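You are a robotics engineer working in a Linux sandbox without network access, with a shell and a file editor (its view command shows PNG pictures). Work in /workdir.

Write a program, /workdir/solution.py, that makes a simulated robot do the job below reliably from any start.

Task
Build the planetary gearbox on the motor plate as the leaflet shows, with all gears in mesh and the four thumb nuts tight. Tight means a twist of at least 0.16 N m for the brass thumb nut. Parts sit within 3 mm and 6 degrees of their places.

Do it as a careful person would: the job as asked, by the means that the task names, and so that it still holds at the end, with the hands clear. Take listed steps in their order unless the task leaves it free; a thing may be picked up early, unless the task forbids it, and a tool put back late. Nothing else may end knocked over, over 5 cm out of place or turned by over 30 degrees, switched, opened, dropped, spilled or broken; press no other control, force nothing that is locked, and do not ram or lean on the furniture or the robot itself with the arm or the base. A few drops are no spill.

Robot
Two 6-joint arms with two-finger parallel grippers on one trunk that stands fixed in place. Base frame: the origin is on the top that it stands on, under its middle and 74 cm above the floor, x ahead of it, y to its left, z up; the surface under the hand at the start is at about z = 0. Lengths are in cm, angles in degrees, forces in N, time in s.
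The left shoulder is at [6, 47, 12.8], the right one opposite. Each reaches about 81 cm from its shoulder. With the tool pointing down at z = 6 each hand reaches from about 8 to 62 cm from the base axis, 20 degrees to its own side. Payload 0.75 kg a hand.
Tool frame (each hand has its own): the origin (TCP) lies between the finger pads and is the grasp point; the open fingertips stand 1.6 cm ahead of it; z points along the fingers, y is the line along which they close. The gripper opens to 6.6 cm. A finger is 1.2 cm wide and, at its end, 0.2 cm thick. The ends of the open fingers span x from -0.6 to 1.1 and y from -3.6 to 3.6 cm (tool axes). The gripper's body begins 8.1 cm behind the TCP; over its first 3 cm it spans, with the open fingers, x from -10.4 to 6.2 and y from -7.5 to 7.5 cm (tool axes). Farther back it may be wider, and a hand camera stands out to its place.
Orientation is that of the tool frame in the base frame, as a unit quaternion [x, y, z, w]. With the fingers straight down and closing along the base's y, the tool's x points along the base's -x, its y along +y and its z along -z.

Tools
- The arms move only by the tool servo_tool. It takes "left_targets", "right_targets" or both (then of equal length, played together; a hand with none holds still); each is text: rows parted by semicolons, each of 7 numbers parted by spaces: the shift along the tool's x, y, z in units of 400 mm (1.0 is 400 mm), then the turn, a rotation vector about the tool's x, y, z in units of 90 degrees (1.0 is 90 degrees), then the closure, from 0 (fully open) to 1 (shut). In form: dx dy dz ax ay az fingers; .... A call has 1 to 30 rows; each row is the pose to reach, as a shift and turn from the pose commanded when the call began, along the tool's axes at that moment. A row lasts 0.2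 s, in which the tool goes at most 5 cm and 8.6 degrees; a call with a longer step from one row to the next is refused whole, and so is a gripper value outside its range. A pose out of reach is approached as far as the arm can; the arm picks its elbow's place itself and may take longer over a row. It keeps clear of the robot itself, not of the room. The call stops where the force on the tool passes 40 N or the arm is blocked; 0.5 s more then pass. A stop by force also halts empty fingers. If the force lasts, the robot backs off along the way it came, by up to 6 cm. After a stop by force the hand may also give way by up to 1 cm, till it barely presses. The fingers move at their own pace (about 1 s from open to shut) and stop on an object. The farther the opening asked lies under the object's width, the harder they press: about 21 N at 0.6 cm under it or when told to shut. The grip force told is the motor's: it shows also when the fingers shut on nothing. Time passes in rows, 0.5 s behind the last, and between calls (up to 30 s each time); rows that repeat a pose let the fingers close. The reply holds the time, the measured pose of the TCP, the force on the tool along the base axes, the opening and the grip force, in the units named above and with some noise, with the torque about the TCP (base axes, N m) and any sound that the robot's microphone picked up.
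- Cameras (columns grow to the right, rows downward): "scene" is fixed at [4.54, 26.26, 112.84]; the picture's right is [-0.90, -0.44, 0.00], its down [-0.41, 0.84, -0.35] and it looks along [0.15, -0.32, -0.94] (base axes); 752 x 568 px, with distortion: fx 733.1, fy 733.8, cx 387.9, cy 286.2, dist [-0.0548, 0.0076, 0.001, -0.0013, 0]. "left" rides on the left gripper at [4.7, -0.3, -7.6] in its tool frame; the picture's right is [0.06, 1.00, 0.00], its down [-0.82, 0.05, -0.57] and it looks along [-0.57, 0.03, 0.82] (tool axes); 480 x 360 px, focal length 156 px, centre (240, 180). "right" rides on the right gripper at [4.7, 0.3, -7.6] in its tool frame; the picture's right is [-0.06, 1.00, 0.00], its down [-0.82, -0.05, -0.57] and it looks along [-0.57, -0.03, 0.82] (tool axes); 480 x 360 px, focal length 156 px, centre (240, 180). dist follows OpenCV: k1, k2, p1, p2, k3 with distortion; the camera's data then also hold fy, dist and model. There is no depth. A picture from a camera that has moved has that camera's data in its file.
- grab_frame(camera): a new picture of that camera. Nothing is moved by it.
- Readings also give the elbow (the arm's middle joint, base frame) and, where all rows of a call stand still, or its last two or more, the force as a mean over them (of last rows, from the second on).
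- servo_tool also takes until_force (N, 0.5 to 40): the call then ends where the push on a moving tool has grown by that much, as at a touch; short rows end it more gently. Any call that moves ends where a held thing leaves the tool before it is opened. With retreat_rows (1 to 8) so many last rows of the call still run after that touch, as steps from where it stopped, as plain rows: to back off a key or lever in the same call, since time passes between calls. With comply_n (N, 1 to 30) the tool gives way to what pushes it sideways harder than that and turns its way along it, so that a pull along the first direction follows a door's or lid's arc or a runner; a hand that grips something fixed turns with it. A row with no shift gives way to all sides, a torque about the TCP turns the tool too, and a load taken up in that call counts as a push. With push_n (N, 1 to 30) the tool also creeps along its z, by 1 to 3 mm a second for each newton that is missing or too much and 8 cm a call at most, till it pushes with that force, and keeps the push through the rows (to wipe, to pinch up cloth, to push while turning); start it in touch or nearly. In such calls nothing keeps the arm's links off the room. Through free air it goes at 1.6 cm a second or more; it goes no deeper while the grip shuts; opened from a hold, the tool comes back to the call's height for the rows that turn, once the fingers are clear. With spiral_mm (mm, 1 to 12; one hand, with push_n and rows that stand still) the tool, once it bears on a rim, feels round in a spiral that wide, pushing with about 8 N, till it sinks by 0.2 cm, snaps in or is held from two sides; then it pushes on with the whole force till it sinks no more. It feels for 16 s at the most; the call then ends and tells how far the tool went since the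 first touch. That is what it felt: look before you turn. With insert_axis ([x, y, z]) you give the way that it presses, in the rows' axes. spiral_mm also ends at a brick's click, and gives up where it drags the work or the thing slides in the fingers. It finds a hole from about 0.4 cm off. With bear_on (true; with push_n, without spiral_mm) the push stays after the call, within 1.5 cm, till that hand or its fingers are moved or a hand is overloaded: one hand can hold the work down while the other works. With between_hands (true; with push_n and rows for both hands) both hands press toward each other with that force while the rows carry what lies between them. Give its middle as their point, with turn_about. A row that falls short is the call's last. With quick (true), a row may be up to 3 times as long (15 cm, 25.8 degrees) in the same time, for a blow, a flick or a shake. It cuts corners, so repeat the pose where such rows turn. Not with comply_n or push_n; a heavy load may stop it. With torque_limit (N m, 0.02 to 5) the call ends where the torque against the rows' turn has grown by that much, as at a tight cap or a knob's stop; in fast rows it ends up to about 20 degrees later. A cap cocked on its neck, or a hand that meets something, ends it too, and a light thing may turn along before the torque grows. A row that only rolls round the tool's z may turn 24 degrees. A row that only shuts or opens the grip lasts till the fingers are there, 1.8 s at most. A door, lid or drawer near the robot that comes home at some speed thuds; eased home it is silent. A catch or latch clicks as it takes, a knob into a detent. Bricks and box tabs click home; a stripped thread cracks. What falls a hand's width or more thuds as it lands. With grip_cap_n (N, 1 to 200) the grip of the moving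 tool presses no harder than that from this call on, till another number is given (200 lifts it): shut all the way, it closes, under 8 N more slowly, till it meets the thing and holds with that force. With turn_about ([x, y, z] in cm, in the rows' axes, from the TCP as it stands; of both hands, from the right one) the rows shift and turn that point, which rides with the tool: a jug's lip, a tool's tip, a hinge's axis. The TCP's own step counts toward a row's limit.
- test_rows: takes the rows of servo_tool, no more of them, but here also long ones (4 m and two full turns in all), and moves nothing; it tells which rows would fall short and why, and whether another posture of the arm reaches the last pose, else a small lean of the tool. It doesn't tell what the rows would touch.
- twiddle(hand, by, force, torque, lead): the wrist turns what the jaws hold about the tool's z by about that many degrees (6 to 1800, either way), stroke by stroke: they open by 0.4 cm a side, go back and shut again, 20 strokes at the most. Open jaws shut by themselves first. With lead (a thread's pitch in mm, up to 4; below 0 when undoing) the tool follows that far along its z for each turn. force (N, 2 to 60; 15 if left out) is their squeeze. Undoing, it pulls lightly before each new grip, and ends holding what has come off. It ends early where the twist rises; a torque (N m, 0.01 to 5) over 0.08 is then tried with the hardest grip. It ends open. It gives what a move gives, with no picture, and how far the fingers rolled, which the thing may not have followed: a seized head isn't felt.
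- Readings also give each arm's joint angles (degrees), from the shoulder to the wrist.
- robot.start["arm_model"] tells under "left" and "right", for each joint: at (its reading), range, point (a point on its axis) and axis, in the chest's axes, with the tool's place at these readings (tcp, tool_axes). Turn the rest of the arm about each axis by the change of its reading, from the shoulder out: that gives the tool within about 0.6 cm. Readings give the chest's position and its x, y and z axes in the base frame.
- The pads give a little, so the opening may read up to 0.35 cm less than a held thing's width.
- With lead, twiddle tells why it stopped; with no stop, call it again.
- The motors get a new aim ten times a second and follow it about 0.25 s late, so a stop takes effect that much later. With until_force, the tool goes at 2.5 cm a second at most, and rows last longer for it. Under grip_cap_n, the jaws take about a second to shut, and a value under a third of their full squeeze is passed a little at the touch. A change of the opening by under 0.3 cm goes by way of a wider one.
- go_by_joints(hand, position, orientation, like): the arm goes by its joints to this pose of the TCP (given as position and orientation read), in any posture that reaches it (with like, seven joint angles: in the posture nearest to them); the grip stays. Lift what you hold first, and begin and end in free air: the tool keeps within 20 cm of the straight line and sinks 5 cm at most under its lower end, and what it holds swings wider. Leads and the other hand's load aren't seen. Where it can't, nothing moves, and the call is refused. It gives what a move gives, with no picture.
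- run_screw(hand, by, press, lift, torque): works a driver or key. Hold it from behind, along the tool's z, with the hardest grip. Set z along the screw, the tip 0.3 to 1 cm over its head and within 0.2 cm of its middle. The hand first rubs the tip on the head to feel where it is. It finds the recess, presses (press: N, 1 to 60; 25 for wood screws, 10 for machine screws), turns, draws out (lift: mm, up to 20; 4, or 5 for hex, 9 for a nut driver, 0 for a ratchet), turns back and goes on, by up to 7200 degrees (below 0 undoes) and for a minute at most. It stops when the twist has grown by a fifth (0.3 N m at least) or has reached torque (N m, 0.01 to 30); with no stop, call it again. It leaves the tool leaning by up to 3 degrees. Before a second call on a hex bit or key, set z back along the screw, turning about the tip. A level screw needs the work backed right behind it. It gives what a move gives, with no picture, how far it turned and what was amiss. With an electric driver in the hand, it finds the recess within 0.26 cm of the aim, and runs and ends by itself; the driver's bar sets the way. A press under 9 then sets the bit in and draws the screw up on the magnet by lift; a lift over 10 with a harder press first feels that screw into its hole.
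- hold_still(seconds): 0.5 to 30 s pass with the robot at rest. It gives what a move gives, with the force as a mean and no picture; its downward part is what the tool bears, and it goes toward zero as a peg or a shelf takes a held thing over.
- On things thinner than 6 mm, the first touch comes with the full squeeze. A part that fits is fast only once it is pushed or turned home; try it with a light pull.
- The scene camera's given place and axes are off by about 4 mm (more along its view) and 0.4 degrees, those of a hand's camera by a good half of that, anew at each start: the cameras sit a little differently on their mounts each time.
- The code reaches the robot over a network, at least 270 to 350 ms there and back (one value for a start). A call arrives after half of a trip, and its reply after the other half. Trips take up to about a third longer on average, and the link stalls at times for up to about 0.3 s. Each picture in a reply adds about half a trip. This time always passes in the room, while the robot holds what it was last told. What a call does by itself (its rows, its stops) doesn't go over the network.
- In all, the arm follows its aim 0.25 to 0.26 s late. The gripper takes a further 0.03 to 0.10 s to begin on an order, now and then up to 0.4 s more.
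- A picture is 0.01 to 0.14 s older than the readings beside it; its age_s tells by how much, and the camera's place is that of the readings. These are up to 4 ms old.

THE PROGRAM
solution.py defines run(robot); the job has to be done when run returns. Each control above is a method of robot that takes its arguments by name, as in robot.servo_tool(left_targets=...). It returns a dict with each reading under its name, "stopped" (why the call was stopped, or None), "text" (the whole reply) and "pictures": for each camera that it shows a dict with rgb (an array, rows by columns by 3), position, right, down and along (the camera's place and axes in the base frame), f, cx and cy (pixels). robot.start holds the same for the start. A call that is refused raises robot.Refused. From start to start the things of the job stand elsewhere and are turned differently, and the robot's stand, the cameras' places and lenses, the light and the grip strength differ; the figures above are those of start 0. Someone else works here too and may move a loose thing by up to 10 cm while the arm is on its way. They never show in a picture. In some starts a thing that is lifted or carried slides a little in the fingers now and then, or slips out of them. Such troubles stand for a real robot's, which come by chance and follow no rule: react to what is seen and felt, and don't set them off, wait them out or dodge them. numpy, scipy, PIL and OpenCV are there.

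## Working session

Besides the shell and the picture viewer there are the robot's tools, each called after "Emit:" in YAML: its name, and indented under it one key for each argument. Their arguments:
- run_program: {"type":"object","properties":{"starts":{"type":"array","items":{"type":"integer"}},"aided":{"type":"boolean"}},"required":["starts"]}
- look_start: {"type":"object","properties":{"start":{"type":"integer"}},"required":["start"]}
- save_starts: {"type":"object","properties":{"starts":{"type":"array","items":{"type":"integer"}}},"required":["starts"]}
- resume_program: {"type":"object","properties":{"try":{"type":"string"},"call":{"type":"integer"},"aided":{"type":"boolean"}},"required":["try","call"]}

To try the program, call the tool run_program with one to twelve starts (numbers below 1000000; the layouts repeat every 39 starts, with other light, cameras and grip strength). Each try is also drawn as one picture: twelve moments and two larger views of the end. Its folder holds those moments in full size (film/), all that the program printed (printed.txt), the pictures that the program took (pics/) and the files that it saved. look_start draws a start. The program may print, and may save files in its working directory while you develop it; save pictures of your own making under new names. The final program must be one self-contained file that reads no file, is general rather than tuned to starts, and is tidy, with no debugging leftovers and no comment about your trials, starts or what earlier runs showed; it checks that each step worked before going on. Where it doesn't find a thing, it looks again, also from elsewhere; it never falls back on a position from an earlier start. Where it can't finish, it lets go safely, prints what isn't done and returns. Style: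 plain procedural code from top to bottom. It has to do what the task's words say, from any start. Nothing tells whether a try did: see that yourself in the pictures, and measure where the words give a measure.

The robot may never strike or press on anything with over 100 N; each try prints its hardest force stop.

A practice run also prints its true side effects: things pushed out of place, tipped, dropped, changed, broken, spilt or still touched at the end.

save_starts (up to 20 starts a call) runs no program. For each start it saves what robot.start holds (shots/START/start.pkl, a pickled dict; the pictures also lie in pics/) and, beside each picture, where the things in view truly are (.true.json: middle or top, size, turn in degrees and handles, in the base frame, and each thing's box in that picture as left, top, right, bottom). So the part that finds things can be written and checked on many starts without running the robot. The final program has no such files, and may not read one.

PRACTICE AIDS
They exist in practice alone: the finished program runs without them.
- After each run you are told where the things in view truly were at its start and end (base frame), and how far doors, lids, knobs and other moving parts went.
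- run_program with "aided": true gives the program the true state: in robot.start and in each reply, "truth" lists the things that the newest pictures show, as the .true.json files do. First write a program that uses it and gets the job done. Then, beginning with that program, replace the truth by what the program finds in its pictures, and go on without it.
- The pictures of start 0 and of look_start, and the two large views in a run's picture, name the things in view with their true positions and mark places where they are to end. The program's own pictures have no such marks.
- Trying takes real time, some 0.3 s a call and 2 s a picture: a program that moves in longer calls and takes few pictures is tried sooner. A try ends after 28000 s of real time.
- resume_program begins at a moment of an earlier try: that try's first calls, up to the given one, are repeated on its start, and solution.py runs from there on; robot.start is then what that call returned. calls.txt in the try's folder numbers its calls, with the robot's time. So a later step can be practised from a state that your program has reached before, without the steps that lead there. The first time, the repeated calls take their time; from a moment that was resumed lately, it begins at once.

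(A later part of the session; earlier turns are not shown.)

Emit:
run_program:
  starts: [5,12,15,22,29,33]
  aided: true

```text
start 5: the program ran to its end; ended at 122 s after 62 calls; force stops 0; side effects: none; picture: runs/018_start5/film.png
truly, at the start (base frame, cm): sun gear middle [35.4, -18.3, 1.7], turned -172.0 degrees; planet gear middle [44.3, -36.1, 1.2], turned -99.0 degrees; pin spacer middle [25.4, -12.8, 1.3], turned -55.0 degrees; planet bearing middle [44.8, -27.5, 0.6], turned 134.0 degrees; planet gear middle [27.2, -22.3, 1.2], turned -1.0 degrees; pin spacer middle [36.7, -31.2, 1.3], turned 161.0 degrees; planet bearing middle [33.9, -35.9, 0.6], turned -59.0 degrees; planet gear middle [19.2, -12.5, 1.2], turned 118.0 degrees; pin spacer middle [48.8, -21.6, 1.3], turned 63.0 degrees; planet bearing middle [30.0, -29.7, 0.6], turned -64.0 degrees; planet gear middle [45.9, 2.5, 1.2], turned -118.0 degrees; pin spacer middle [47.0, -17.7, 1.3], turned 116.0 degrees; ring gear middle [22.5, 19.9, 1.2], turned -50.0 degrees; cross brace middle [39.4, 35.6, 0.5], turned -178.0 degrees; brass thumb nut middle [10.8, 33.4, 0.9], turned -144.0 degrees; brass thumb nut middle [16.6, -0.4, 0.9], turned -172.0 degrees
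truly, at the end (base frame, cm): sun gear middle [35.4, -18.3, 1.7], turned -172.0 degrees; planet bearing middle [47.1, -11.3, 0.6], turned -115.0 degrees; planet gear middle [44.3, -36.1, 1.2], turned -99.0 degrees; pin spacer middle [25.4, -12.8, 1.3], turned -55.0 degrees; planet bearing middle [44.8, -27.5, 0.6], turned 134.0 degrees; planet gear middle [27.2, -22.3, 1.2], turned -1.0 degrees; pin spacer middle [36.7, -31.2, 1.3], turned 161.0 degrees; planet bearing middle [33.9, -35.9, 0.6], turned -59.0 degrees; pin spacer middle [48.8, -21.6, 1.3], turned 63.0 degrees; planet bearing middle [30.0, -29.7, 0.6], turned -64.0 degrees; planet gear middle [45.9, 2.5, 1.2], turned -118.0 degrees; ring gear middle [22.5, 19.9, 1.2], turned -50.0 degrees; cross brace middle [39.4, 35.6, 0.5], turned -178.0 degrees; brass thumb nut middle [10.8, 33.4, 0.9], turned -144.0 degrees; brass thumb nut middle [16.6, -0.4, 0.9], turned -172.0 degrees; brass thumb nut middle [21.8, 4.8, 0.9], turned -163.0 degrees

start 12: the program ran to its end; ended at 114 s after 60 calls; force stops 0; side effects: none; picture: runs/018_start12/film.png
truly, at the start (base frame, cm): sun gear middle [45.7, -13.7, 1.7], turned 161.0 degrees; planet bearing middle [19.7, -4.5, 0.6], turned -104.0 degrees; planet gear middle [36.1, -50.4, 1.2], turned 20.0 degrees; pin spacer middle [50.3, -43.9, 1.3], turned -97.0 degrees; planet bearing middle [47.5, -21.6, 0.6], turned 112.0 degrees; planet gear middle [46.7, -32.2, 1.2], turned -27.0 degrees; pin spacer middle [27.4, -23.6, 1.3], turned -156.0 degrees; planet bearing middle [20.0, -13.8, 0.6], turned -68.0 degrees; planet gear middle [41.7, 5.8, 1.2], turned -158.0 degrees; pin spacer middle [39.4, -20.8, 1.3], turned -167.0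 degrees; planet bearing middle [21.1, -32.4, 0.6], turned 5.0 degrees; planet gear middle [38.0, -27.2, 1.2], turned -179.0 degrees; pin spacer middle [36.3, -34.1, 1.3], turned 85.0 degrees; ring gear middle [15.3, 6.3, 1.2], turned 175.0 degrees; cross brace middle [35.9, 20.1, 0.5], turned 61.0 degrees; brass thumb nut middle [12.5, 26.6, 0.9], turned -95.0 degrees
truly, at the end (base frame, cm): sun gear middle [45.7, -13.7, 1.7], turned 161.0 degrees; planet bearing middle [19.7, -4.5, 0.6], turned -104.0 degrees; planet gear middle [36.1, -50.4, 1.2], turned 20.0 degrees; pin spacer middle [50.3, -43.9, 1.3], turned -97.0 degrees; planet bearing middle [47.5, -21.6, 0.6], turned 112.0 degrees; planet gear middle [46.7, -32.2, 1.2], turned -27.0 degrees; pin spacer middle [27.4, -23.6, 1.3], turned -156.0 degrees; planet bearing middle [20.0, -13.8, 0.6], turned -68.0 degrees; planet gear middle [41.7, 5.8, 1.2], turned -158.0 degrees; pin spacer middle [39.4, -20.8, 1.3], turned -167.0 degrees; planet bearing middle [21.1, -32.4, 0.6], turned 5.0 degrees; planet gear middle [38.0, -27.2, 1.2], turned -179.0 degrees; pin spacer middle [36.3, -34.1, 1.3], turned 85.0 degrees; ring gear middle [15.3, 6.3, 1.2], turned 175.0 degrees; cross brace middle [35.9, 20.1, 0.5], turned 61.0 degrees; brass thumb nut middle [12.5, 26.6, 0.9], turned -95.0 degrees

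start 15: the program ran to its end; ended at 106 s after 61 calls; force stops 0; side effects: none; picture: runs/018_start15/film.png
truly, at the start (base frame, cm): sun gear middle [40.3, -14.5, 1.7], turned 46.0 degrees; planet bearing middle [47.8, 15.8, 0.6], turned 72.0 degrees; planet gear middle [6.2, 17.1, 1.2], turned 147.0 degrees; pin spacer middle [37.4, -2.1, 1.3], turned 108.0 degrees; planet bearing middle [48.3, 21.3, 0.6], turned -110.0 degrees; planet gear middle [17.7, 23.9, 1.2], turned 33.0 degrees; pin spacer middle [41.7, -1.7, 1.3], turned 142.0 degrees; planet bearing middle [17.3, -6.5, 0.6], turned 27.0 degrees; planet gear middle [17.7, 13.9, 1.2], turned 120.0 degrees; pin spacer middle [39.6, 14.5, 1.3], turned -17.0 degrees; planet bearing middle [45.0, 41.5, 0.6], turned 39.0 degrees; planet gear middle [57.4, -0.3, 1.2], turned 50.0 degrees; pin spacer middle [45.3, 29.2, 1.3], turned -132.0 degrees; ring gear middle [29.5, 51.5, 1.2], turned -78.0 degrees; cross brace middle [38.6, 69.9, 0.5], turned -136.0 degrees; brass thumb nut middle [15.8, 35.4, 0.9], turned -140.0 degrees
truly, at the end (base frame, cm): sun gear middle [40.3, -14.5, 1.7], turned 46.0 degrees; planet bearing middle [47.8, 15.8, 0.6], turned 72.0 degrees; planet gear middle [6.2, 17.1, 1.2], turned 147.0 degrees; pin spacer middle [37.4, -2.1, 1.3], turned 108.0 degrees; planet bearing middle [48.3, 21.3, 0.6], turned -110.0 degrees; planet gear middle [17.7, 23.9, 1.2], turned 33.0 degrees; pin spacer middle [41.7, -1.7, 1.3], turned 142.0 degrees; planet bearing middle [17.3, -6.5, 0.6], turned 27.0 degrees; planet gear middle [17.7, 13.9, 1.2], turned 120.0 degrees; pin spacer middle [39.6, 14.5, 1.3], turned -17.0 degrees; planet bearing middle [45.0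, 41.5, 0.6], turned 39.0 degrees; planet gear middle [57.4, -0.3, 1.2], turned 50.0 degrees; pin spacer middle [45.3, 29.2, 1.3], turned -132.0 degrees; ring gear middle [29.5, 51.5, 1.2], turned -78.0 degrees; cross brace middle [38.6, 69.9, 0.5], turned -136.0 degrees; brass thumb nut middle [15.8, 35.4, 0.9], turned -140.0 degrees

start 22: the program ran to its end; ended at 111 s after 61 calls; force stops 0; side effects: none; picture: runs/018_start22/film.png
truly, at the start (base frame, cm): sun gear middle [50.8, -4.5, 1.7], turned -57.0 degrees; planet bearing middle [49.2, -12.3, 0.6], turned -172.0 degrees; planet gear middle [21.4, 10.2, 1.2], turned 97.0 degrees; pin spacer middle [15.4, 5.4, 1.3], turned -146.0 degrees; planet bearing middle [33.2, -11.6, 0.6], turned 113.0 degrees; planet gear middle [42.6, -1.8, 1.2], turned 71.0 degrees; pin spacer middle [33.8, -6.8, 1.3], turned -136.0 degrees; planet bearing middle [40.8, -8.5, 0.6], turned 48.0 degrees; planet gear middle [40.3, -23.7, 1.2], turned 72.0 degrees; pin spacer middle [43.4, 5.0, 1.3], turned -103.0 degrees; planet bearing middle [15.0, 11.1, 0.6], turned 136.0 degrees; planet gear middle [34.8, 1.0, 1.2], turned 106.0 degrees; pin spacer middle [24.3, -7.7, 1.3], turned 143.0 degrees; ring gear middle [11.7, 28.5, 1.2], turned 148.0 degrees; cross brace middle [34.5, 37.5, 0.5], turned 15.0 degrees; brass thumb nut middle [25.3, 45.5, 0.9], turned -117.0 degrees
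truly, at the end (base frame, cm): sun gear middle [50.8, -4.5, 1.7], turned -57.0 degrees; planet bearing middle [49.2, -12.3, 0.6], turned -172.0 degrees; planet gear middle [21.4, 10.2, 1.2], turned 97.0 degrees; pin spacer middle [15.4, 5.4, 1.3], turned -146.0 degrees; planet bearing middle [33.2, -11.6, 0.6], turned 113.0 degrees; planet gear middle [42.6, -1.8, 1.2], turned 71.0 degrees; pin spacer middle [33.8, -6.8, 1.3], turned -136.0 degrees; planet bearing middle [40.8, -8.5, 0.6], turned 48.0 degrees; planet gear middle [40.3, -23.7, 1.2], turned 72.0 degrees; pin spacer middle [43.4, 5.0, 1.3], turned -103.0 degrees; planet bearing middle [15.0, 11.1, 0.6], turned 136.0 degrees; planet gear middle [34.8, 1.0, 1.2], turned 106.0 degrees; pin spacer middle [24.3, -7.7, 1.3], turned 143.0 degrees; ring gear middle [11.7, 28.5, 1.2], turned 148.0 degrees; cross brace middle [34.5, 37.5, 0.5], turned 15.0 degrees; brass thumb nut middle [16.5, 56.7, 0.9], turned -37.0 degrees

start 29: the program ran to its end; ended at 108 s after 60 calls; force stops 0; side effects: none; picture: runs/018_start29/film.png
truly, at the start (base frame, cm): sun gear middle [14.1, -23.5, 1.7], turned 65.0 degrees; planet bearing middle [19.4, -19.5, 0.6], turned 177.0 degrees; planet gear middle [46.8, -29.8, 1.2], turned 97.0 degrees; pin spacer middle [32.9, -44.6, 1.3], turned 0.0 degrees; planet bearing middle [9.7, -12.8, 0.6], turned -53.0 degrees; planet gear middle [43.2, -39.4, 1.2], turned 102.0 degrees; pin spacer middle [38.9, -33.9, 1.3], turned -32.0 degrees; planet bearing middle [18.9, -43.9, 0.6], turned -166.0 degrees; planet gear middle [22.1, -36.2, 1.2], turned -170.0 degrees; pin spacer middle [29.9, -24.5, 1.3], turned -21.0 degrees; planet bearing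 middle [46.8, -3.3, 0.6], turned 136.0 degrees; planet gear middle [30.7, -39.0, 1.2], turned -77.0 degrees; pin spacer middle [38.6, -29.1, 1.3], turned -116.0 degrees; ring gear middle [16.7, 27.0, 1.2], turned 0.0 degrees; cross brace middle [34.3, 20.3, 0.5], turned -64.0 degrees; brass thumb nut middle [14.2, 1.3, 0.9], turned -87.0 degrees
truly, at the end (base frame, cm): sun gear middle [14.1, -23.5, 1.7], turned 65.0 degrees; planet bearing middle [19.4, -19.5, 0.6], turned 177.0 degrees; planet gear middle [46.8, -29.8, 1.2], turned 97.0 degrees; pin spacer middle [32.9, -44.6, 1.3], turned 0.0 degrees; planet bearing middle [9.7, -12.8, 0.6], turned -53.0 degrees; planet gear middle [43.2, -39.4, 1.2], turned 102.0 degrees; pin spacer middle [38.9, -33.9, 1.3], turned -32.0 degrees; planet bearing middle [18.9, -43.9, 0.6], turned -166.0 degrees; planet gear middle [22.1, -36.2, 1.2], turned -170.0 degrees; pin spacer middle [29.9, -24.5, 1.3], turned -21.0 degrees; planet bearing middle [46.8, -3.3, 0.6], turned 136.0 degrees; planet gear middle [30.7, -39.0, 1.2], turned -77.0 degrees; pin spacer middle [38.6, -29.1, 1.3], turned -116.0 degrees; ring gear middle [16.7, 27.0, 1.2], turned 0.0 degrees; cross brace middle [34.3, 20.3, 0.5], turned -64.0 degrees; brass thumb nut middle [14.2, 1.3, 0.9], turned -87.0 degrees

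start 33: the program ran to its end; ended at 110 s after 60 calls; force stops 0; side effects: none; picture: runs/018_start33/film.png
truly, at the start (base frame, cm): sun gear middle [8.4, -9.5, 1.7], turned 151.0 degrees; planet bearing middle [33.3, 3.2, 0.6], turned 57.0 degrees; planet gear middle [29.4, -5.1, 1.2], turned 176.0 degrees; pin spacer middle [21.6, -18.3, 1.3], turned 114.0 degrees; planet bearing middle [47.6, 16.7, 0.6], turned -92.0 degrees; planet gear middle [16.2, 15.6, 1.2], turned 2.0 degrees; pin spacer middle [42.4, -26.2, 1.3], turned -80.0 degrees; planet bearing middle [50.0, 4.1, 0.6], turned -101.0 degrees; planet gear middle [42.7, -1.2, 1.2], turned -42.0 degrees; pin spacer middle [9.7, 17.5, 1.3], turned -143.0 degrees; planet bearing middle [35.3, -8.1, 0.6], turned 32.0 degrees; planet gear middle [35.9, -20.7, 1.2], turned 70.0 degrees; pin spacer middle [46.8, -15.3, 1.3], turned 30.0 degrees; ring gear middle [38.7, 33.3, 1.2], turned -93.0 degrees; cross brace middle [34.9, 57.5, 0.5], turned 138.0 degrees; brass thumb nut middle [14.6, 21.6, 0.9], turned -107.0 degrees
truly, at the end (base frame, cm): sun gear middle [8.4, -9.5, 1.7], turned 151.0 degrees; planet bearing middle [33.3, 3.2, 0.6], turned 57.0 degrees; planet gear middle [29.4, -5.1, 1.2], turned 176.0 degrees; pin spacer middle [21.6, -18.3, 1.3], turned 114.0 degrees; planet bearing middle [47.6, 16.7, 0.6], turned -92.0 degrees; planet gear middle [16.2, 15.6, 1.2], turned 2.0 degrees; pin spacer middle [42.4, -26.2, 1.3], turned -80.0 degrees; planet bearing middle [50.0, 4.1, 0.6], turned -101.0 degrees; planet gear middle [42.7, -1.2, 1.2], turned -42.0 degrees; pin spacer middle [9.7, 17.5, 1.3], turned -143.0 degrees; planet bearing middle [35.3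, -8.1, 0.6], turned 32.0 degrees; planet gear middle [35.9, -20.7, 1.2], turned 70.0 degrees; pin spacer middle [46.8, -15.3, 1.3], turned 30.0 degrees; ring gear middle [38.7, 33.3, 1.2], turned -93.0 degrees; cross brace middle [34.9, 57.5, 0.5], turned 138.0 degrees; brass thumb nut middle [14.6, 21.6, 0.9], turned -107.0 degrees
```

```bash
cd /workdir; for d in runs/018*; do echo $d; cat $d/trace.txt | cut -c1-200 | grep -v "left plate"; done
```

```text
runs/018_start12
  35 [([33.25, -9.75], 1.47), ([32.0, -7.25], 1.16), ([33.5, -9.25], 0.84), ([33.75, -8.5], 0.75), ([33.25, -7.75], 1.09), ([32.75, -8.5], 0.99), ([33.5, -9.0], 1.21)] (array([33.25, -9.75,  0.  ]), n
  46 left [-0.1   0.56 -1.   -0.19 -0.92 -0.34] [ 33.87 -10.3   -0.01]
  49 right plate [33.37 -9.05  0.  ] 1.35 [ 1.26 -1.16 -0.01  0.43  0.41  0.48] 4 0.99
  51 right plate [ 34.02 -10.1    0.  ] 1.25 [ 0.43  0.81 -0.54 -0.47  0.19  0.08] 4 1.0
  54 right plate [ 33.69 -10.12   0.  ] 1.2 [-0.24  0.57 -0.78  0.15 -0.09 -0.05] 4 0.98
  56 right plate [ 34.04 -10.09   0.  ] 1.22 [-0.02  0.89 -0.28 -0.31  0.15  0.32] 4 0.94
  58 right plate [ 33.84 -10.4    0.  ] 1.35 [-0.01  0.79 -0.73 -0.43  0.03  0.19] 4 0.78
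  58 right [-0.7   0.18  0.24 -0.87  1.18  0.88] [ 33.62 -10.44  -0.02]
runs/018_start15
  35 [([33.25, 29.5], 1.43), ([33.25, 31.25], 0.91), ([34.25, 30.5], 1.25), ([34.5, 30.25], 1.33), ([33.0, 21.75], 0.79)] (array([33.25, 29.5 ,  0.  ]), np.float32(1.4291667))
  46 left [ 0.03  0.14 -0.04 -1.09  0.6   1.08] [33.23 29.68 -0.01]
  50 right plate [33.98 24.68  0.  ] 0.74 [ 4.29 -4.92 -2.62  4.29  2.36  0.6 ] 4 0.56
  52 right plate [40.23 37.43  0.  ] 0.12 [-0.2  -1.46  0.83 -0.04 -0.01 -0.42] 3 0.35
  54 right plate [34.98 27.68  0.  ] 1.08 [-3.27  0.09  1.52  0.04 -1.76  0.07] 3 0.57
  56 right plate [34.23 25.93  0.  ] 0.87 [ 0.02 -3.5  -3.02  2.97  0.19  0.41] 3 0.44
  58 right plate [34.23 23.93  0.  ] 0.73 [ 3.32 -2.33 -1.13  2.96  1.98  0.59] 3 0.49
  58 right [0. 0. 0. 0. 0. 0.] [33.23 29.68 -0.01]
runs/018_start22
  35 [([34.25, 20.75], 1.47), ([34.0, 21.75], 0.82), ([38.25, 17.25], 1.26)] (array([34.25, 20.75,  0.  ]), np.float32(1.4709091))
  46 left [ 0.39  0.44 -0.81 -1.01 -0.19  2.98] [33.95 19.82  0.  ]
  50 right plate [34.95 18.82  0.  ] 1.22 [ 0.02  4.1  -0.38 -2.37 -0.09 -0.73] 3 0.73
  52 right plate [33.48 19.67  0.  ] 1.09 [-1.12  1.28  0.01 -0.83 -0.43 -0.41] 4 0.76
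  54 right plate [34.02 19.83  0.  ] 1.33 [-0.32  0.26 -0.21 -0.18 -0.12  0.18] 4 0.75
  56 right plate [34.14 19.97  0.  ] 1.25 [-0.06  0.12 -0.09 -0.31  0.07  0.07] 4 0.77
  58 right plate [34.15 19.96  0.  ] 1.29 [ 0.06  0.13 -0.11 -0.29  0.14  0.01] 4 0.78
  58 right [-1.59 -0.72  0.75  3.73 -0.3  -4.29] [33.9  19.97 -0.  ]
runs/018_start29
  35 [([34.75, -10.25], 1.47), ([31.0, -15.75], 1.19), ([31.0, -12.75], 0.71), ([31.0, -12.75], 0.85), ([16.5, 49.75], 1.11), ([34.25, -8.25], 0.94), ([34.0, -10.25], 0.93)] (array([ 34.75, -10.25,   
  46 left [ 0.23  0.69 -0.09  2.95  2.25 -3.17] [33.78 -9.45  0.01]
  49 right plate [33.78 -9.7   0.  ] 1.05 [ 0.66 -0.63  2.81 -0.26  0.26  0.14] 4 0.99
  51 right plate [33.63 -9.41  0.  ] 1.19 [ 0.25 -0.07  0.49 -0.35  0.18  0.14] 4 0.96
  54 right plate [33.49 -9.49  0.  ] 1.17 [-0.35 -0.24  0.18  0.4   0.02  0.06] 4 0.99
  56 right plate [33.31 -9.45  0.  ] 1.28 [-0.04 -0.1   0.46  0.13  0.02  0.2 ] 4 0.94
  58 right plate [32.77 -9.53  0.  ] 1.2 [ 0.27 -0.19 -0.16  0.54  0.2   0.04] 4 0.88
  58 right [-0.12  0.33 -0.24  0.86  0.88  2.32] [33.15 -9.76  0.  ]
runs/018_start33
  35 [([34.75, 14.75], 1.41), ([33.75, 15.25], 1.02), ([36.5, 15.25], 1.31)] (array([34.75, 14.75,  0.  ]), np.float32(1.4122095))
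  46 left [ 0.31  0.04  0.1  -0.5  -0.26  1.74] [33.64 15.01  0.  ]
  50 right plate [34.14 15.76  0.  ] 1.14 [ 0.83  2.46 -1.71 -0.87  0.52  0.64] 4 0.68
  52 right plate [33.55 15.04  0.  ] 1.21 [ 0.24  0.66 -0.15 -0.52  0.13  0.12] 4 0.7
  54 right plate [32.94 15.04  0.  ] 1.29 [-0.38  0.52 -0.53  0.19 -0.19  0.02] 4 0.77
  56 right plate [32.99 15.06  0.  ] 1.27 [ 0.12  0.79 -0.08 -0.03  0.08  0.11] 4 0.7
  58 right plate [33.1  15.16  0.  ] 1.26 [ 0.06  0.43 -0.16  0.16  0.12  0.07] 4 0.66
  58 right [-0.41 -0.37  0.56  0.81  0.53 -2.79] [33.36 14.92 -0.01]
runs/018_start5
  35 [([33.5, 0.5], 1.41), ([32.0, -0.75], 1.24), ([30.25, 0.5], 1.22), ([32.25, -2.5], 1.16), ([32.0, 1.75], 1.34), ([31.25, 0.75], 1.29), ([32.5, 1.75], 1.27)] (array([33.5,  0.5,  0. ]), np.float32
  47 left [-0.49  0.74  0.1   4.67  0.67  2.61] [34.09  0.64  0.01]
  51 right plate [32.59  1.14  0.  ] 1.32 [ 0.95 -2.11 -1.46  1.14  0.44  0.39] 4 0.99
  53 right plate [33.29 -0.01  0.  ] 1.22 [ 0.08  0.74 -0.35 -0.34 -0.02 -0.06] 4 0.96
  56 right plate [32.92  0.18  0.  ] 1.19 [-0.23  0.34 -0.85  0.27 -0.1  -0.04] 4 0.99
  58 right plate [33.19  0.18  0.  ] 1.24 [-0.15  0.71 -0.6  -0.21  0.12  0.25] 4 0.92
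  60 right plate [33.19 -0.09  0.  ] 1.35 [ 0.05  0.58 -0.67 -0.31  0.06  0.15] 4 0.79
  60 right [ 0.72  0.24 -0.13 -2.64  1.33  0.66] [33.05 -0.1  -0.01]
```

```bash
cd /workdir; ls; ls src exp tools runs | head -120; cat mk.sh; cat src/a_base.py
```

```text
__pycache__
cal2.pkl
exp
kin.pkl
kin2.pkl
mk.sh
pics
plates.pkl
runs
shots
sight.pkl
solution.py
src
start0
tools
view
exp:
e1.py
e10.py
e11.py
e2.py
e3.py
e4.py
e5.py
e6.py
e7.py
e8.py
e9.py
lib.py

runs:
002_start1
004_start2
005_start2
006_start2
007_start14
007_start16
007_start2
007_start38
008_start2
009_start2
010_start2
011_start2
012_start2
013_start2
013_start7
014_start2
015_start2
016_start2
017_start0
017_start10
017_start12
017_start15
017_start22
017_start29
017_start33
017_start5
018_start12
018_start15
018_start22
018_start29
018_start33
018_start5

src:
a_base.py
b_move.py
c_sight.py
d_parts.py
devlib.py
e_survey.py
z_dev.py

tools:
fing.py
fing2.py
fit0.py
fr.py
geo.py
jl.py
kin0.py
kin1.py
kin2.py
lg.py
mont.py
ov.py
plates.py
t1.py
t2.py
t3.py
t4.py
t5.py
t6.py
t7.py
#!/bin/bash
cd /workdir; cat src/a_base.py src/b_move.py src/c_sight.py src/d_parts.py src/e_survey.py "$@" src/z_dev.py > solution.py; python -m py_compile solution.py
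"""Builds the planetary gearbox on the motor plate. Lengths are in cm, angles in radians."""
import cv2
import numpy as np
from scipy.spatial.transform import Rotation

HANDS = ('left', 'right')
DEG = np.pi / 180
UP = np.array([0.0, 0.0, 1.0])

# The arm and its gripper.
UPPER_ARM, FOREARM, WRIST_TO_TCP, ELBOW_BEND = 30.59, 30.0, 19.973, 11.31 * DEG
FULL_OPENING = 6.6
TIP = 1.58
FINGER_EDGES = np.array([[[0.788, 0.117, 1.819], [1.899, 2.462, -3.686]],
                         [[-2.987, 0.795, -6.238], [-0.311, 0.054, 1.041]]])
FINGER_CORNERS = np.array([[0.86, 0.0, 1.6], [-0.15, 0.0, 1.6], [0.86, 0.22, 1.6], [2.0, 2.5, -3.8],
                           [1.9, 0.6, -3.8], [-2.8, 0.7, -5.6], [-2.4, 0.9, -7.0], [-2.4, 2.5, -7.0]])
FINGER_BOSS = np.array([[2.05 + 0.95 * np.cos(a), y, -5.0 + 0.95 * np.sin(a)]
                        for a in np.arange(8) * np.pi / 4 for y in (0.7, 2.6)]
                       + [[x, y, z] for x, z in ((2.0, -6.8), (-2.4, -7.0), (-2.6, -5.6)) for y in (0.8, 2.6)])

# The motor plate.
PLATE_HALF, PLATE_THICK, PLATE_TOP = 7.46, 0.47, 5.75
ORBIT = 3.75

PARTS = {'sun': {'height': 3.3}, 'bearing': {'height': 1.1}, 'planet': {'height': 2.3}, 'ring': {'height': 2.4},
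         'spacer': {'height': 2.6}, 'brace': {'height': 1.0}, 'nut': {'height': 1.7}}

ARM = {hand: {} for hand in HANDS}
JOB = {}


# ---------------------------------------------------------------- geometry

def rot_y(angle):
    c, s = np.cos(angle), np.sin(angle)
    return np.array([[c, 0, s], [0, 1, 0], [-s, 0, c]])


def rot_z(angle):
    c, s = np.cos(angle), np.sin(angle)
    return np.array([[c, -s, 0], [s, c, 0], [0, 0, 1]])


def pose(rotation, position):
    out = np.eye(4)
    out[:3, :3], out[:3, 3] = rotation, position
    return out


def invert(frame):
    return pose(frame[:3, :3].T, -frame[:3, :3].T @ frame[:3, 3])


def apply(frame, points):
    return np.asarray(points, float) @ frame[:3, :3].T + frame[:3, 3]


def twist(six):
    """The pose given by a rotation vector and a shift."""
    return pose(cv2.Rodrigues(np.array(six[:3], float))[0], six[3:])


def untwist(frame):
    m = frame[:3, :3]
    axis = np.array([m[2, 1] - m[1, 2], m[0, 2] - m[2, 0], m[1, 0] - m[0, 1]]) / 2
    sine = np.sqrt(axis @ axis) + 1e-12
    return np.concatenate([axis * np.arctan2(sine, (m.trace() - 1) / 2) / sine, frame[:3, 3]])


def wrap(angle, period=2 * np.pi):
    return (angle + period / 2) % period - period / 2


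def polar(radius, angle, z=0.0):
    return np.stack(np.broadcast_arrays(radius * np.cos(angle), radius * np.sin(angle), z), -1)


def facing(yaw, lean=0.0):
    """Fingers down, the camera looking toward yaw, the fingertips swung ahead by lean."""
    return rot_z(yaw) @ rot_y(np.pi - lean)


def solve(residuals, x, rounds):
    """Gauss-Newton steps; gives the solution and its information matrix."""
    for _ in range(rounds):
        r = residuals(x)
        slopes = np.stack([(residuals(x + step) - r) / 1e-5 for step in np.eye(len(x)) * 1e-5], 1)
        information = slopes.T @ slopes
        x = x - np.linalg.solve(information, slopes.T @ r)
    return x, information


# ---------------------------------------------------------------- the arm's model

def forward(hand, q):
    base = rot_z(q[0])
    forearm = base @ rot_y(q[1] + q[2])
    tool = forearm @ rot_z(q[3]) @ rot_y(q[4]) @ rot_z(q[5])
    elbow = ARM[hand]['shoulder'] + UPPER_ARM * base @ rot_y(q[1] + ELBOW_BEND)[:, 2]
    return pose(tool, elbow + FOREARM * forearm[:, 2] + WRIST_TO_TCP * tool[:, 2])


def inverse(hand, tool):
    """Joint angles with the elbow up; a pose out of reach gives the stretched arm."""
    wrist = tool[:3, 3] - WRIST_TO_TCP * tool[:3, 2] - ARM[hand]['shoulder']
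    span = np.clip(np.linalg.norm(wrist), 1, UPPER_ARM + FOREARM - 1e-6)
    heading, slope = np.arctan2(wrist[1], wrist[0]), np.arctan2(np.hypot(*wrist[:2]), wrist[2])
    upper = slope - np.arccos((UPPER_ARM ** 2 + span ** 2 - FOREARM ** 2) / (2 * UPPER_ARM * span)) - ELBOW_BEND
    fore = slope + np.arccos((FOREARM ** 2 + span ** 2 - UPPER_ARM ** 2) / (2 * FOREARM * span))
    m = (rot_z(heading) @ rot_y(fore)).T @ tool[:3, :3]
    return np.array([heading, upper, fore - upper, np.arctan2(m[1, 2], m[0, 2]),
                     np.arccos(np.clip(m[2, 2], -1, 1)), np.arctan2(m[2, 1], -m[2, 0])])


# An arm's errors: six joint offsets, four sags under weight, the stand's tilt and shift, the camera's seat.
ERROR_SPREAD = np.r_[[2.5 * DEG] * 6, [0.2 * DEG] * 4, [0.3 * DEG] * 2, [0.15] * 2, [0.15 * DEG] * 3, [0.06] * 3]


def joint_errors(q, errors):
    upper, fore = np.sin(q[1] + ELBOW_BEND), np.sin(q[1] + q[2])
    roll = -fore * np.sin(q[3]) * np.sin(q[4])
    pitch = fore * np.cos(q[3]) * np.cos(q[4]) + np.cos(q[1] + q[2]) * np.sin(q[4])
    return errors[:6] + np.r_[0, errors[6:10] * [upper + 0.6 * fore, fore, roll, pitch], 0]


def stand(hand, errors):
    tilt, shoulder = twist(np.r_[errors[10:12], 0, errors[12:14], 0]), ARM[hand]['shoulder']
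    tilt[:3, 3] += shoulder - tilt[:3, :3] @ shoulder
    return tilt


def true_tool(hand, q, errors=None):
    """Where the tool really is when its joints read q."""
    errors = ARM[hand]['errors'] if errors is None else errors
    return stand(hand, errors) @ forward(hand, q + joint_errors(q, errors))


def joints_for(hand, tool):
    """The joint readings at which the tool really has this pose."""
    errors = ARM[hand]['errors']
    q = inverse(hand, invert(stand(hand, errors)) @ tool)
    return q - joint_errors(q - errors[:6], errors)


def camera_mount(hand, errors=None):
    errors = ARM[hand]['errors'] if errors is None else errors
    return ARM[hand]['mount'] @ twist(errors[14:])


def read_pose(reply, hand):
    return pose(Rotation.from_quat(reply[hand + '_orientation']).as_matrix(), reply[hand + '_position'])


def given_camera(picture):
    axes = np.stack([picture['right'], picture['down'], picture['along']], 1)
    return pose(Rotation.from_matrix(axes).as_matrix(), picture['position'])


def set_up(robot):
    JOB.update(robot=robot, sightings=[], plate=None)
    for hand, arm in ARM.items():
        side = -1 if hand == 'left' else 1
        arm['shoulder'] = np.add(robot.start['arm_model'][hand]['point'][1], robot.start['chest position'])
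        arm['errors'] = np.zeros(len(ERROR_SPREAD))
        arm['drawn mount'] = pose(rot_z(side * 3.45 * DEG), 0) @ pose(rot_y(-35 * DEG) @ rot_z(90 * DEG), [4.708, 0, -7.6])
        arm['mount'] = arm['drawn mount']
        arm['command'] = read_pose(robot.start, hand)
        arm['q'] = inverse(hand, arm['command'])
        arm['closure'], arm['held'] = 0.0, None
        arm['width'] = robot.start[hand + '_grip_width']
        arm['camera shift'] = (given_camera(robot.start['pictures'][hand]) - arm['command'] @ arm['mount'])[:3, 3] * [1, 1, 0]
```

```bash
cd /workdir; cat src/b_move.py
```

```text
# ---------------------------------------------------------------- moving the arms

LONGEST_SPAN = 59.7


def tool_now(hand):
    return true_tool(hand, ARM[hand]['q'])


def shifted(frame, shift):
    return pose(frame[:3, :3], frame[:3, 3] + shift)


def take_readings(reply):
    for hand, arm in ARM.items():
        arm['q'] = inverse(hand, read_pose(reply, hand))
        arm['width'] = reply[hand + '_grip_width']


def play(hand, joint_rows, **options):
    """Sends rows of commanded joint angles as tool poses; False if the robot stopped short."""
    arm = ARM[hand]
    commands = [arm['command']]
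    for q in joint_rows:
        start = commands[-1]
        step = untwist(invert(start) @ forward(hand, q))
        count = int(max(np.linalg.norm(step[:3]) / (8.3 * DEG), np.linalg.norm(step[3:]) / 4.8)) + 1
        commands += [start @ twist(step * (k + 1) / count) for k in range(count)]
    for first in range(1, len(commands), 20):
        steps = [untwist(invert(arm['command']) @ command) for command in commands[first:first + 20]]
        rows = ';'.join(' '.join('%.6f' % value for value in (*step[3:] / 40, *step[:3] / (90 * DEG), arm['closure']))
                        for step in steps)
        reply = JOB['robot'].servo_tool(**{hand + '_targets': rows}, **options)
        take_readings(reply)
        if reply['stopped'] or any('out of reach' in key for key in reply):
            arm['command'] = forward(hand, arm['q'])
            return False
        arm['command'] = commands[first + len(steps) - 1]
    return True


def friction_lag(q, way):
    """How far weight and friction hold each joint from its command; way is 1 or -1 as it turns, 0 at rest."""
    load = np.sin(q[1] + ELBOW_BEND) + 0.95 * np.sin(q[1] + q[2])
    return (np.array([0, 0.79 * load, 0.3, 0, 0.05, 0]) - way * np.array([0.15, 0.54 * load, 0.45, 0.15, 0.25, 0.2])) * DEG


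def know_command(hand):
    """Commands the pose that the arm has, so that later rows start from a known pose."""
    arm = ARM[hand]
    arm['command'] = forward(hand, arm['q'] - friction_lag(arm['q'], 0))
    take_readings(JOB['robot'].go_by_joints(hand=hand, position=list(arm['command'][:3, 3]),
                                            orientation=list(Rotation.from_matrix(arm['command'][:3, :3]).as_quat())))


def follow(hand, path, **options):
    """Takes the joints through these readings, leading each one by what its friction holds back."""
    last, rows = ARM[hand]['q'], []
    for q in path:
        rows.append(q - friction_lag(q, np.clip((q - last) / (0.05 * DEG), -1, 1)))
        last = q
    return play(hand, rows + rows[-1:], **options)


def glide(hand, goal, step=1.0, **options):
    """Moves the tool in a straight line to a pose nearby."""
    start = tool_now(hand)
    way = untwist(invert(start) @ goal)
    count = int(max(np.linalg.norm(way[3:]) / step, np.linalg.norm(way[:3]) / (6 * DEG))) + 1
    return follow(hand, [joints_for(hand, start @ twist(way * (k + 1) / count)) for k in range(count)], **options)


def fine_joints(hand, point):
    """Joint turns per cm of shift of a point of the tool, by the waist, the shoulder and the wrist's pitch alone."""
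    q = ARM[hand]['q']
    slopes = np.stack([apply(true_tool(hand, q + np.eye(6)[k] * 1e-4), point) - apply(true_tool(hand, q), point)
                       for k in (0, 1, 4)], 1) / 1e-4
    return np.eye(6)[:, [0, 1, 4]] @ np.linalg.inv(slopes)


def settle(hand, point, goal, within=0.04, tries=6):
    """Brings a point of the tool over a place a few mm away, by small steps checked against the readings."""
    arm = ARM[hand]
    aim = arm['q'].copy()
    for attempt in range(tries):
        miss = (goal - apply(tool_now(hand), point)) * [1, 1, 0]
        say('    miss', miss * 10)
        if np.linalg.norm(miss) < within:
            return True
        turn = fine_joints(hand, point) @ miss
        aim += turn * (0.6 if attempt else 1)
        play(hand, [aim - friction_lag(aim, np.clip(turn * [300, 0, 0, 0, 120, 0], -0.6, 0.6))] * 2)
    return False


def work_in(hand, point, goal, stir, rows=12):
    """Lowers a point of the tool to a place below it by the shoulder alone, stirring more and more on the way."""
    q, slopes = ARM[hand]['q'], fine_joints(hand, point)
    miss, commands = goal - apply(tool_now(hand), point), []
    for k in range(1, rows + 1):
        share = min(k / (0.7 * rows), 1)
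        aim = q + slopes @ (miss * [1, 1, share] + polar(stir * share * (k < rows), k * 2 * np.pi / 5))
        commands.append(aim - friction_lag(aim, np.array([0, 1, 0, 0, 0, 0])))
    return play(hand, commands)


def set_opening(hand, opening):
    arm = ARM[hand]
    arm['closure'] = float(np.clip(1 - opening / FULL_OPENING, 0, 1))
    return play(hand, [inverse(hand, arm['command'])] * 3)


def stance(hand, tool):
    """A pose as heading and distance from the shoulder, height, yaw from that heading, and lean."""
    x, y = tool[:2, 3] - ARM[hand]['shoulder'][:2]
    heading, yaw = np.arctan2(y, x), np.arctan2(-tool[0, 1], tool[1, 1])
    return np.array([heading, np.hypot(x, y), tool[2, 3], wrap(yaw - heading), np.arctan2(-tool[2, 0], -tool[2, 2])])


def stance_pose(hand, values):
    heading, distance, z, yaw, lean = values
    return pose(facing(heading + yaw, lean), ARM[hand]['shoulder'] * [1, 1, 0] + polar(distance, heading, z))


def span(hand, tool):
    """How far the wrist has to be from the shoulder."""
    return np.linalg.norm(tool[:3, 3] - WRIST_TO_TCP * tool[:3, 2] - ARM[hand]['shoulder'])


def route(hand, start, goal, height, farthest):
    """Up to a height, round the shoulder no farther out than given, and down."""
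    ends = [stance(hand, start), stance(hand, goal)]
    raised = [np.array([e[0], min(e[1], farthest), max(e[2], height), e[3], e[4]]) for e in ends]
    corners, path = [ends[0], *raised, ends[1]], []
    for a, b in zip(corners, corners[1:]):
        change = abs(b - a)
        count = int(np.ceil(max(np.hypot(change[0] * max(a[1], b[1]), np.hypot(change[1], change[2])) / 3.5,
                                np.hypot((b - a)[[0, 3]].sum(), change[4]) / (7.5 * DEG))))
        for values in np.linspace(a, b, count + 1)[1:]:
            while span(hand, stance_pose(hand, values)) > LONGEST_SPAN + 0.2 and values[1] > 30:
                values[1] -= 0.1
            path.append(stance_pose(hand, values))
    return path[:-1] + [goal]


def travel(hand, goal, height=16):
    return follow(hand, [joints_for(hand, tool) for tool in route(hand, tool_now(hand), goal, height, 70)])


def look(hand):
    return make_view(hand, JOB['robot'].grab_frame(camera=hand)['pictures'][hand])
```

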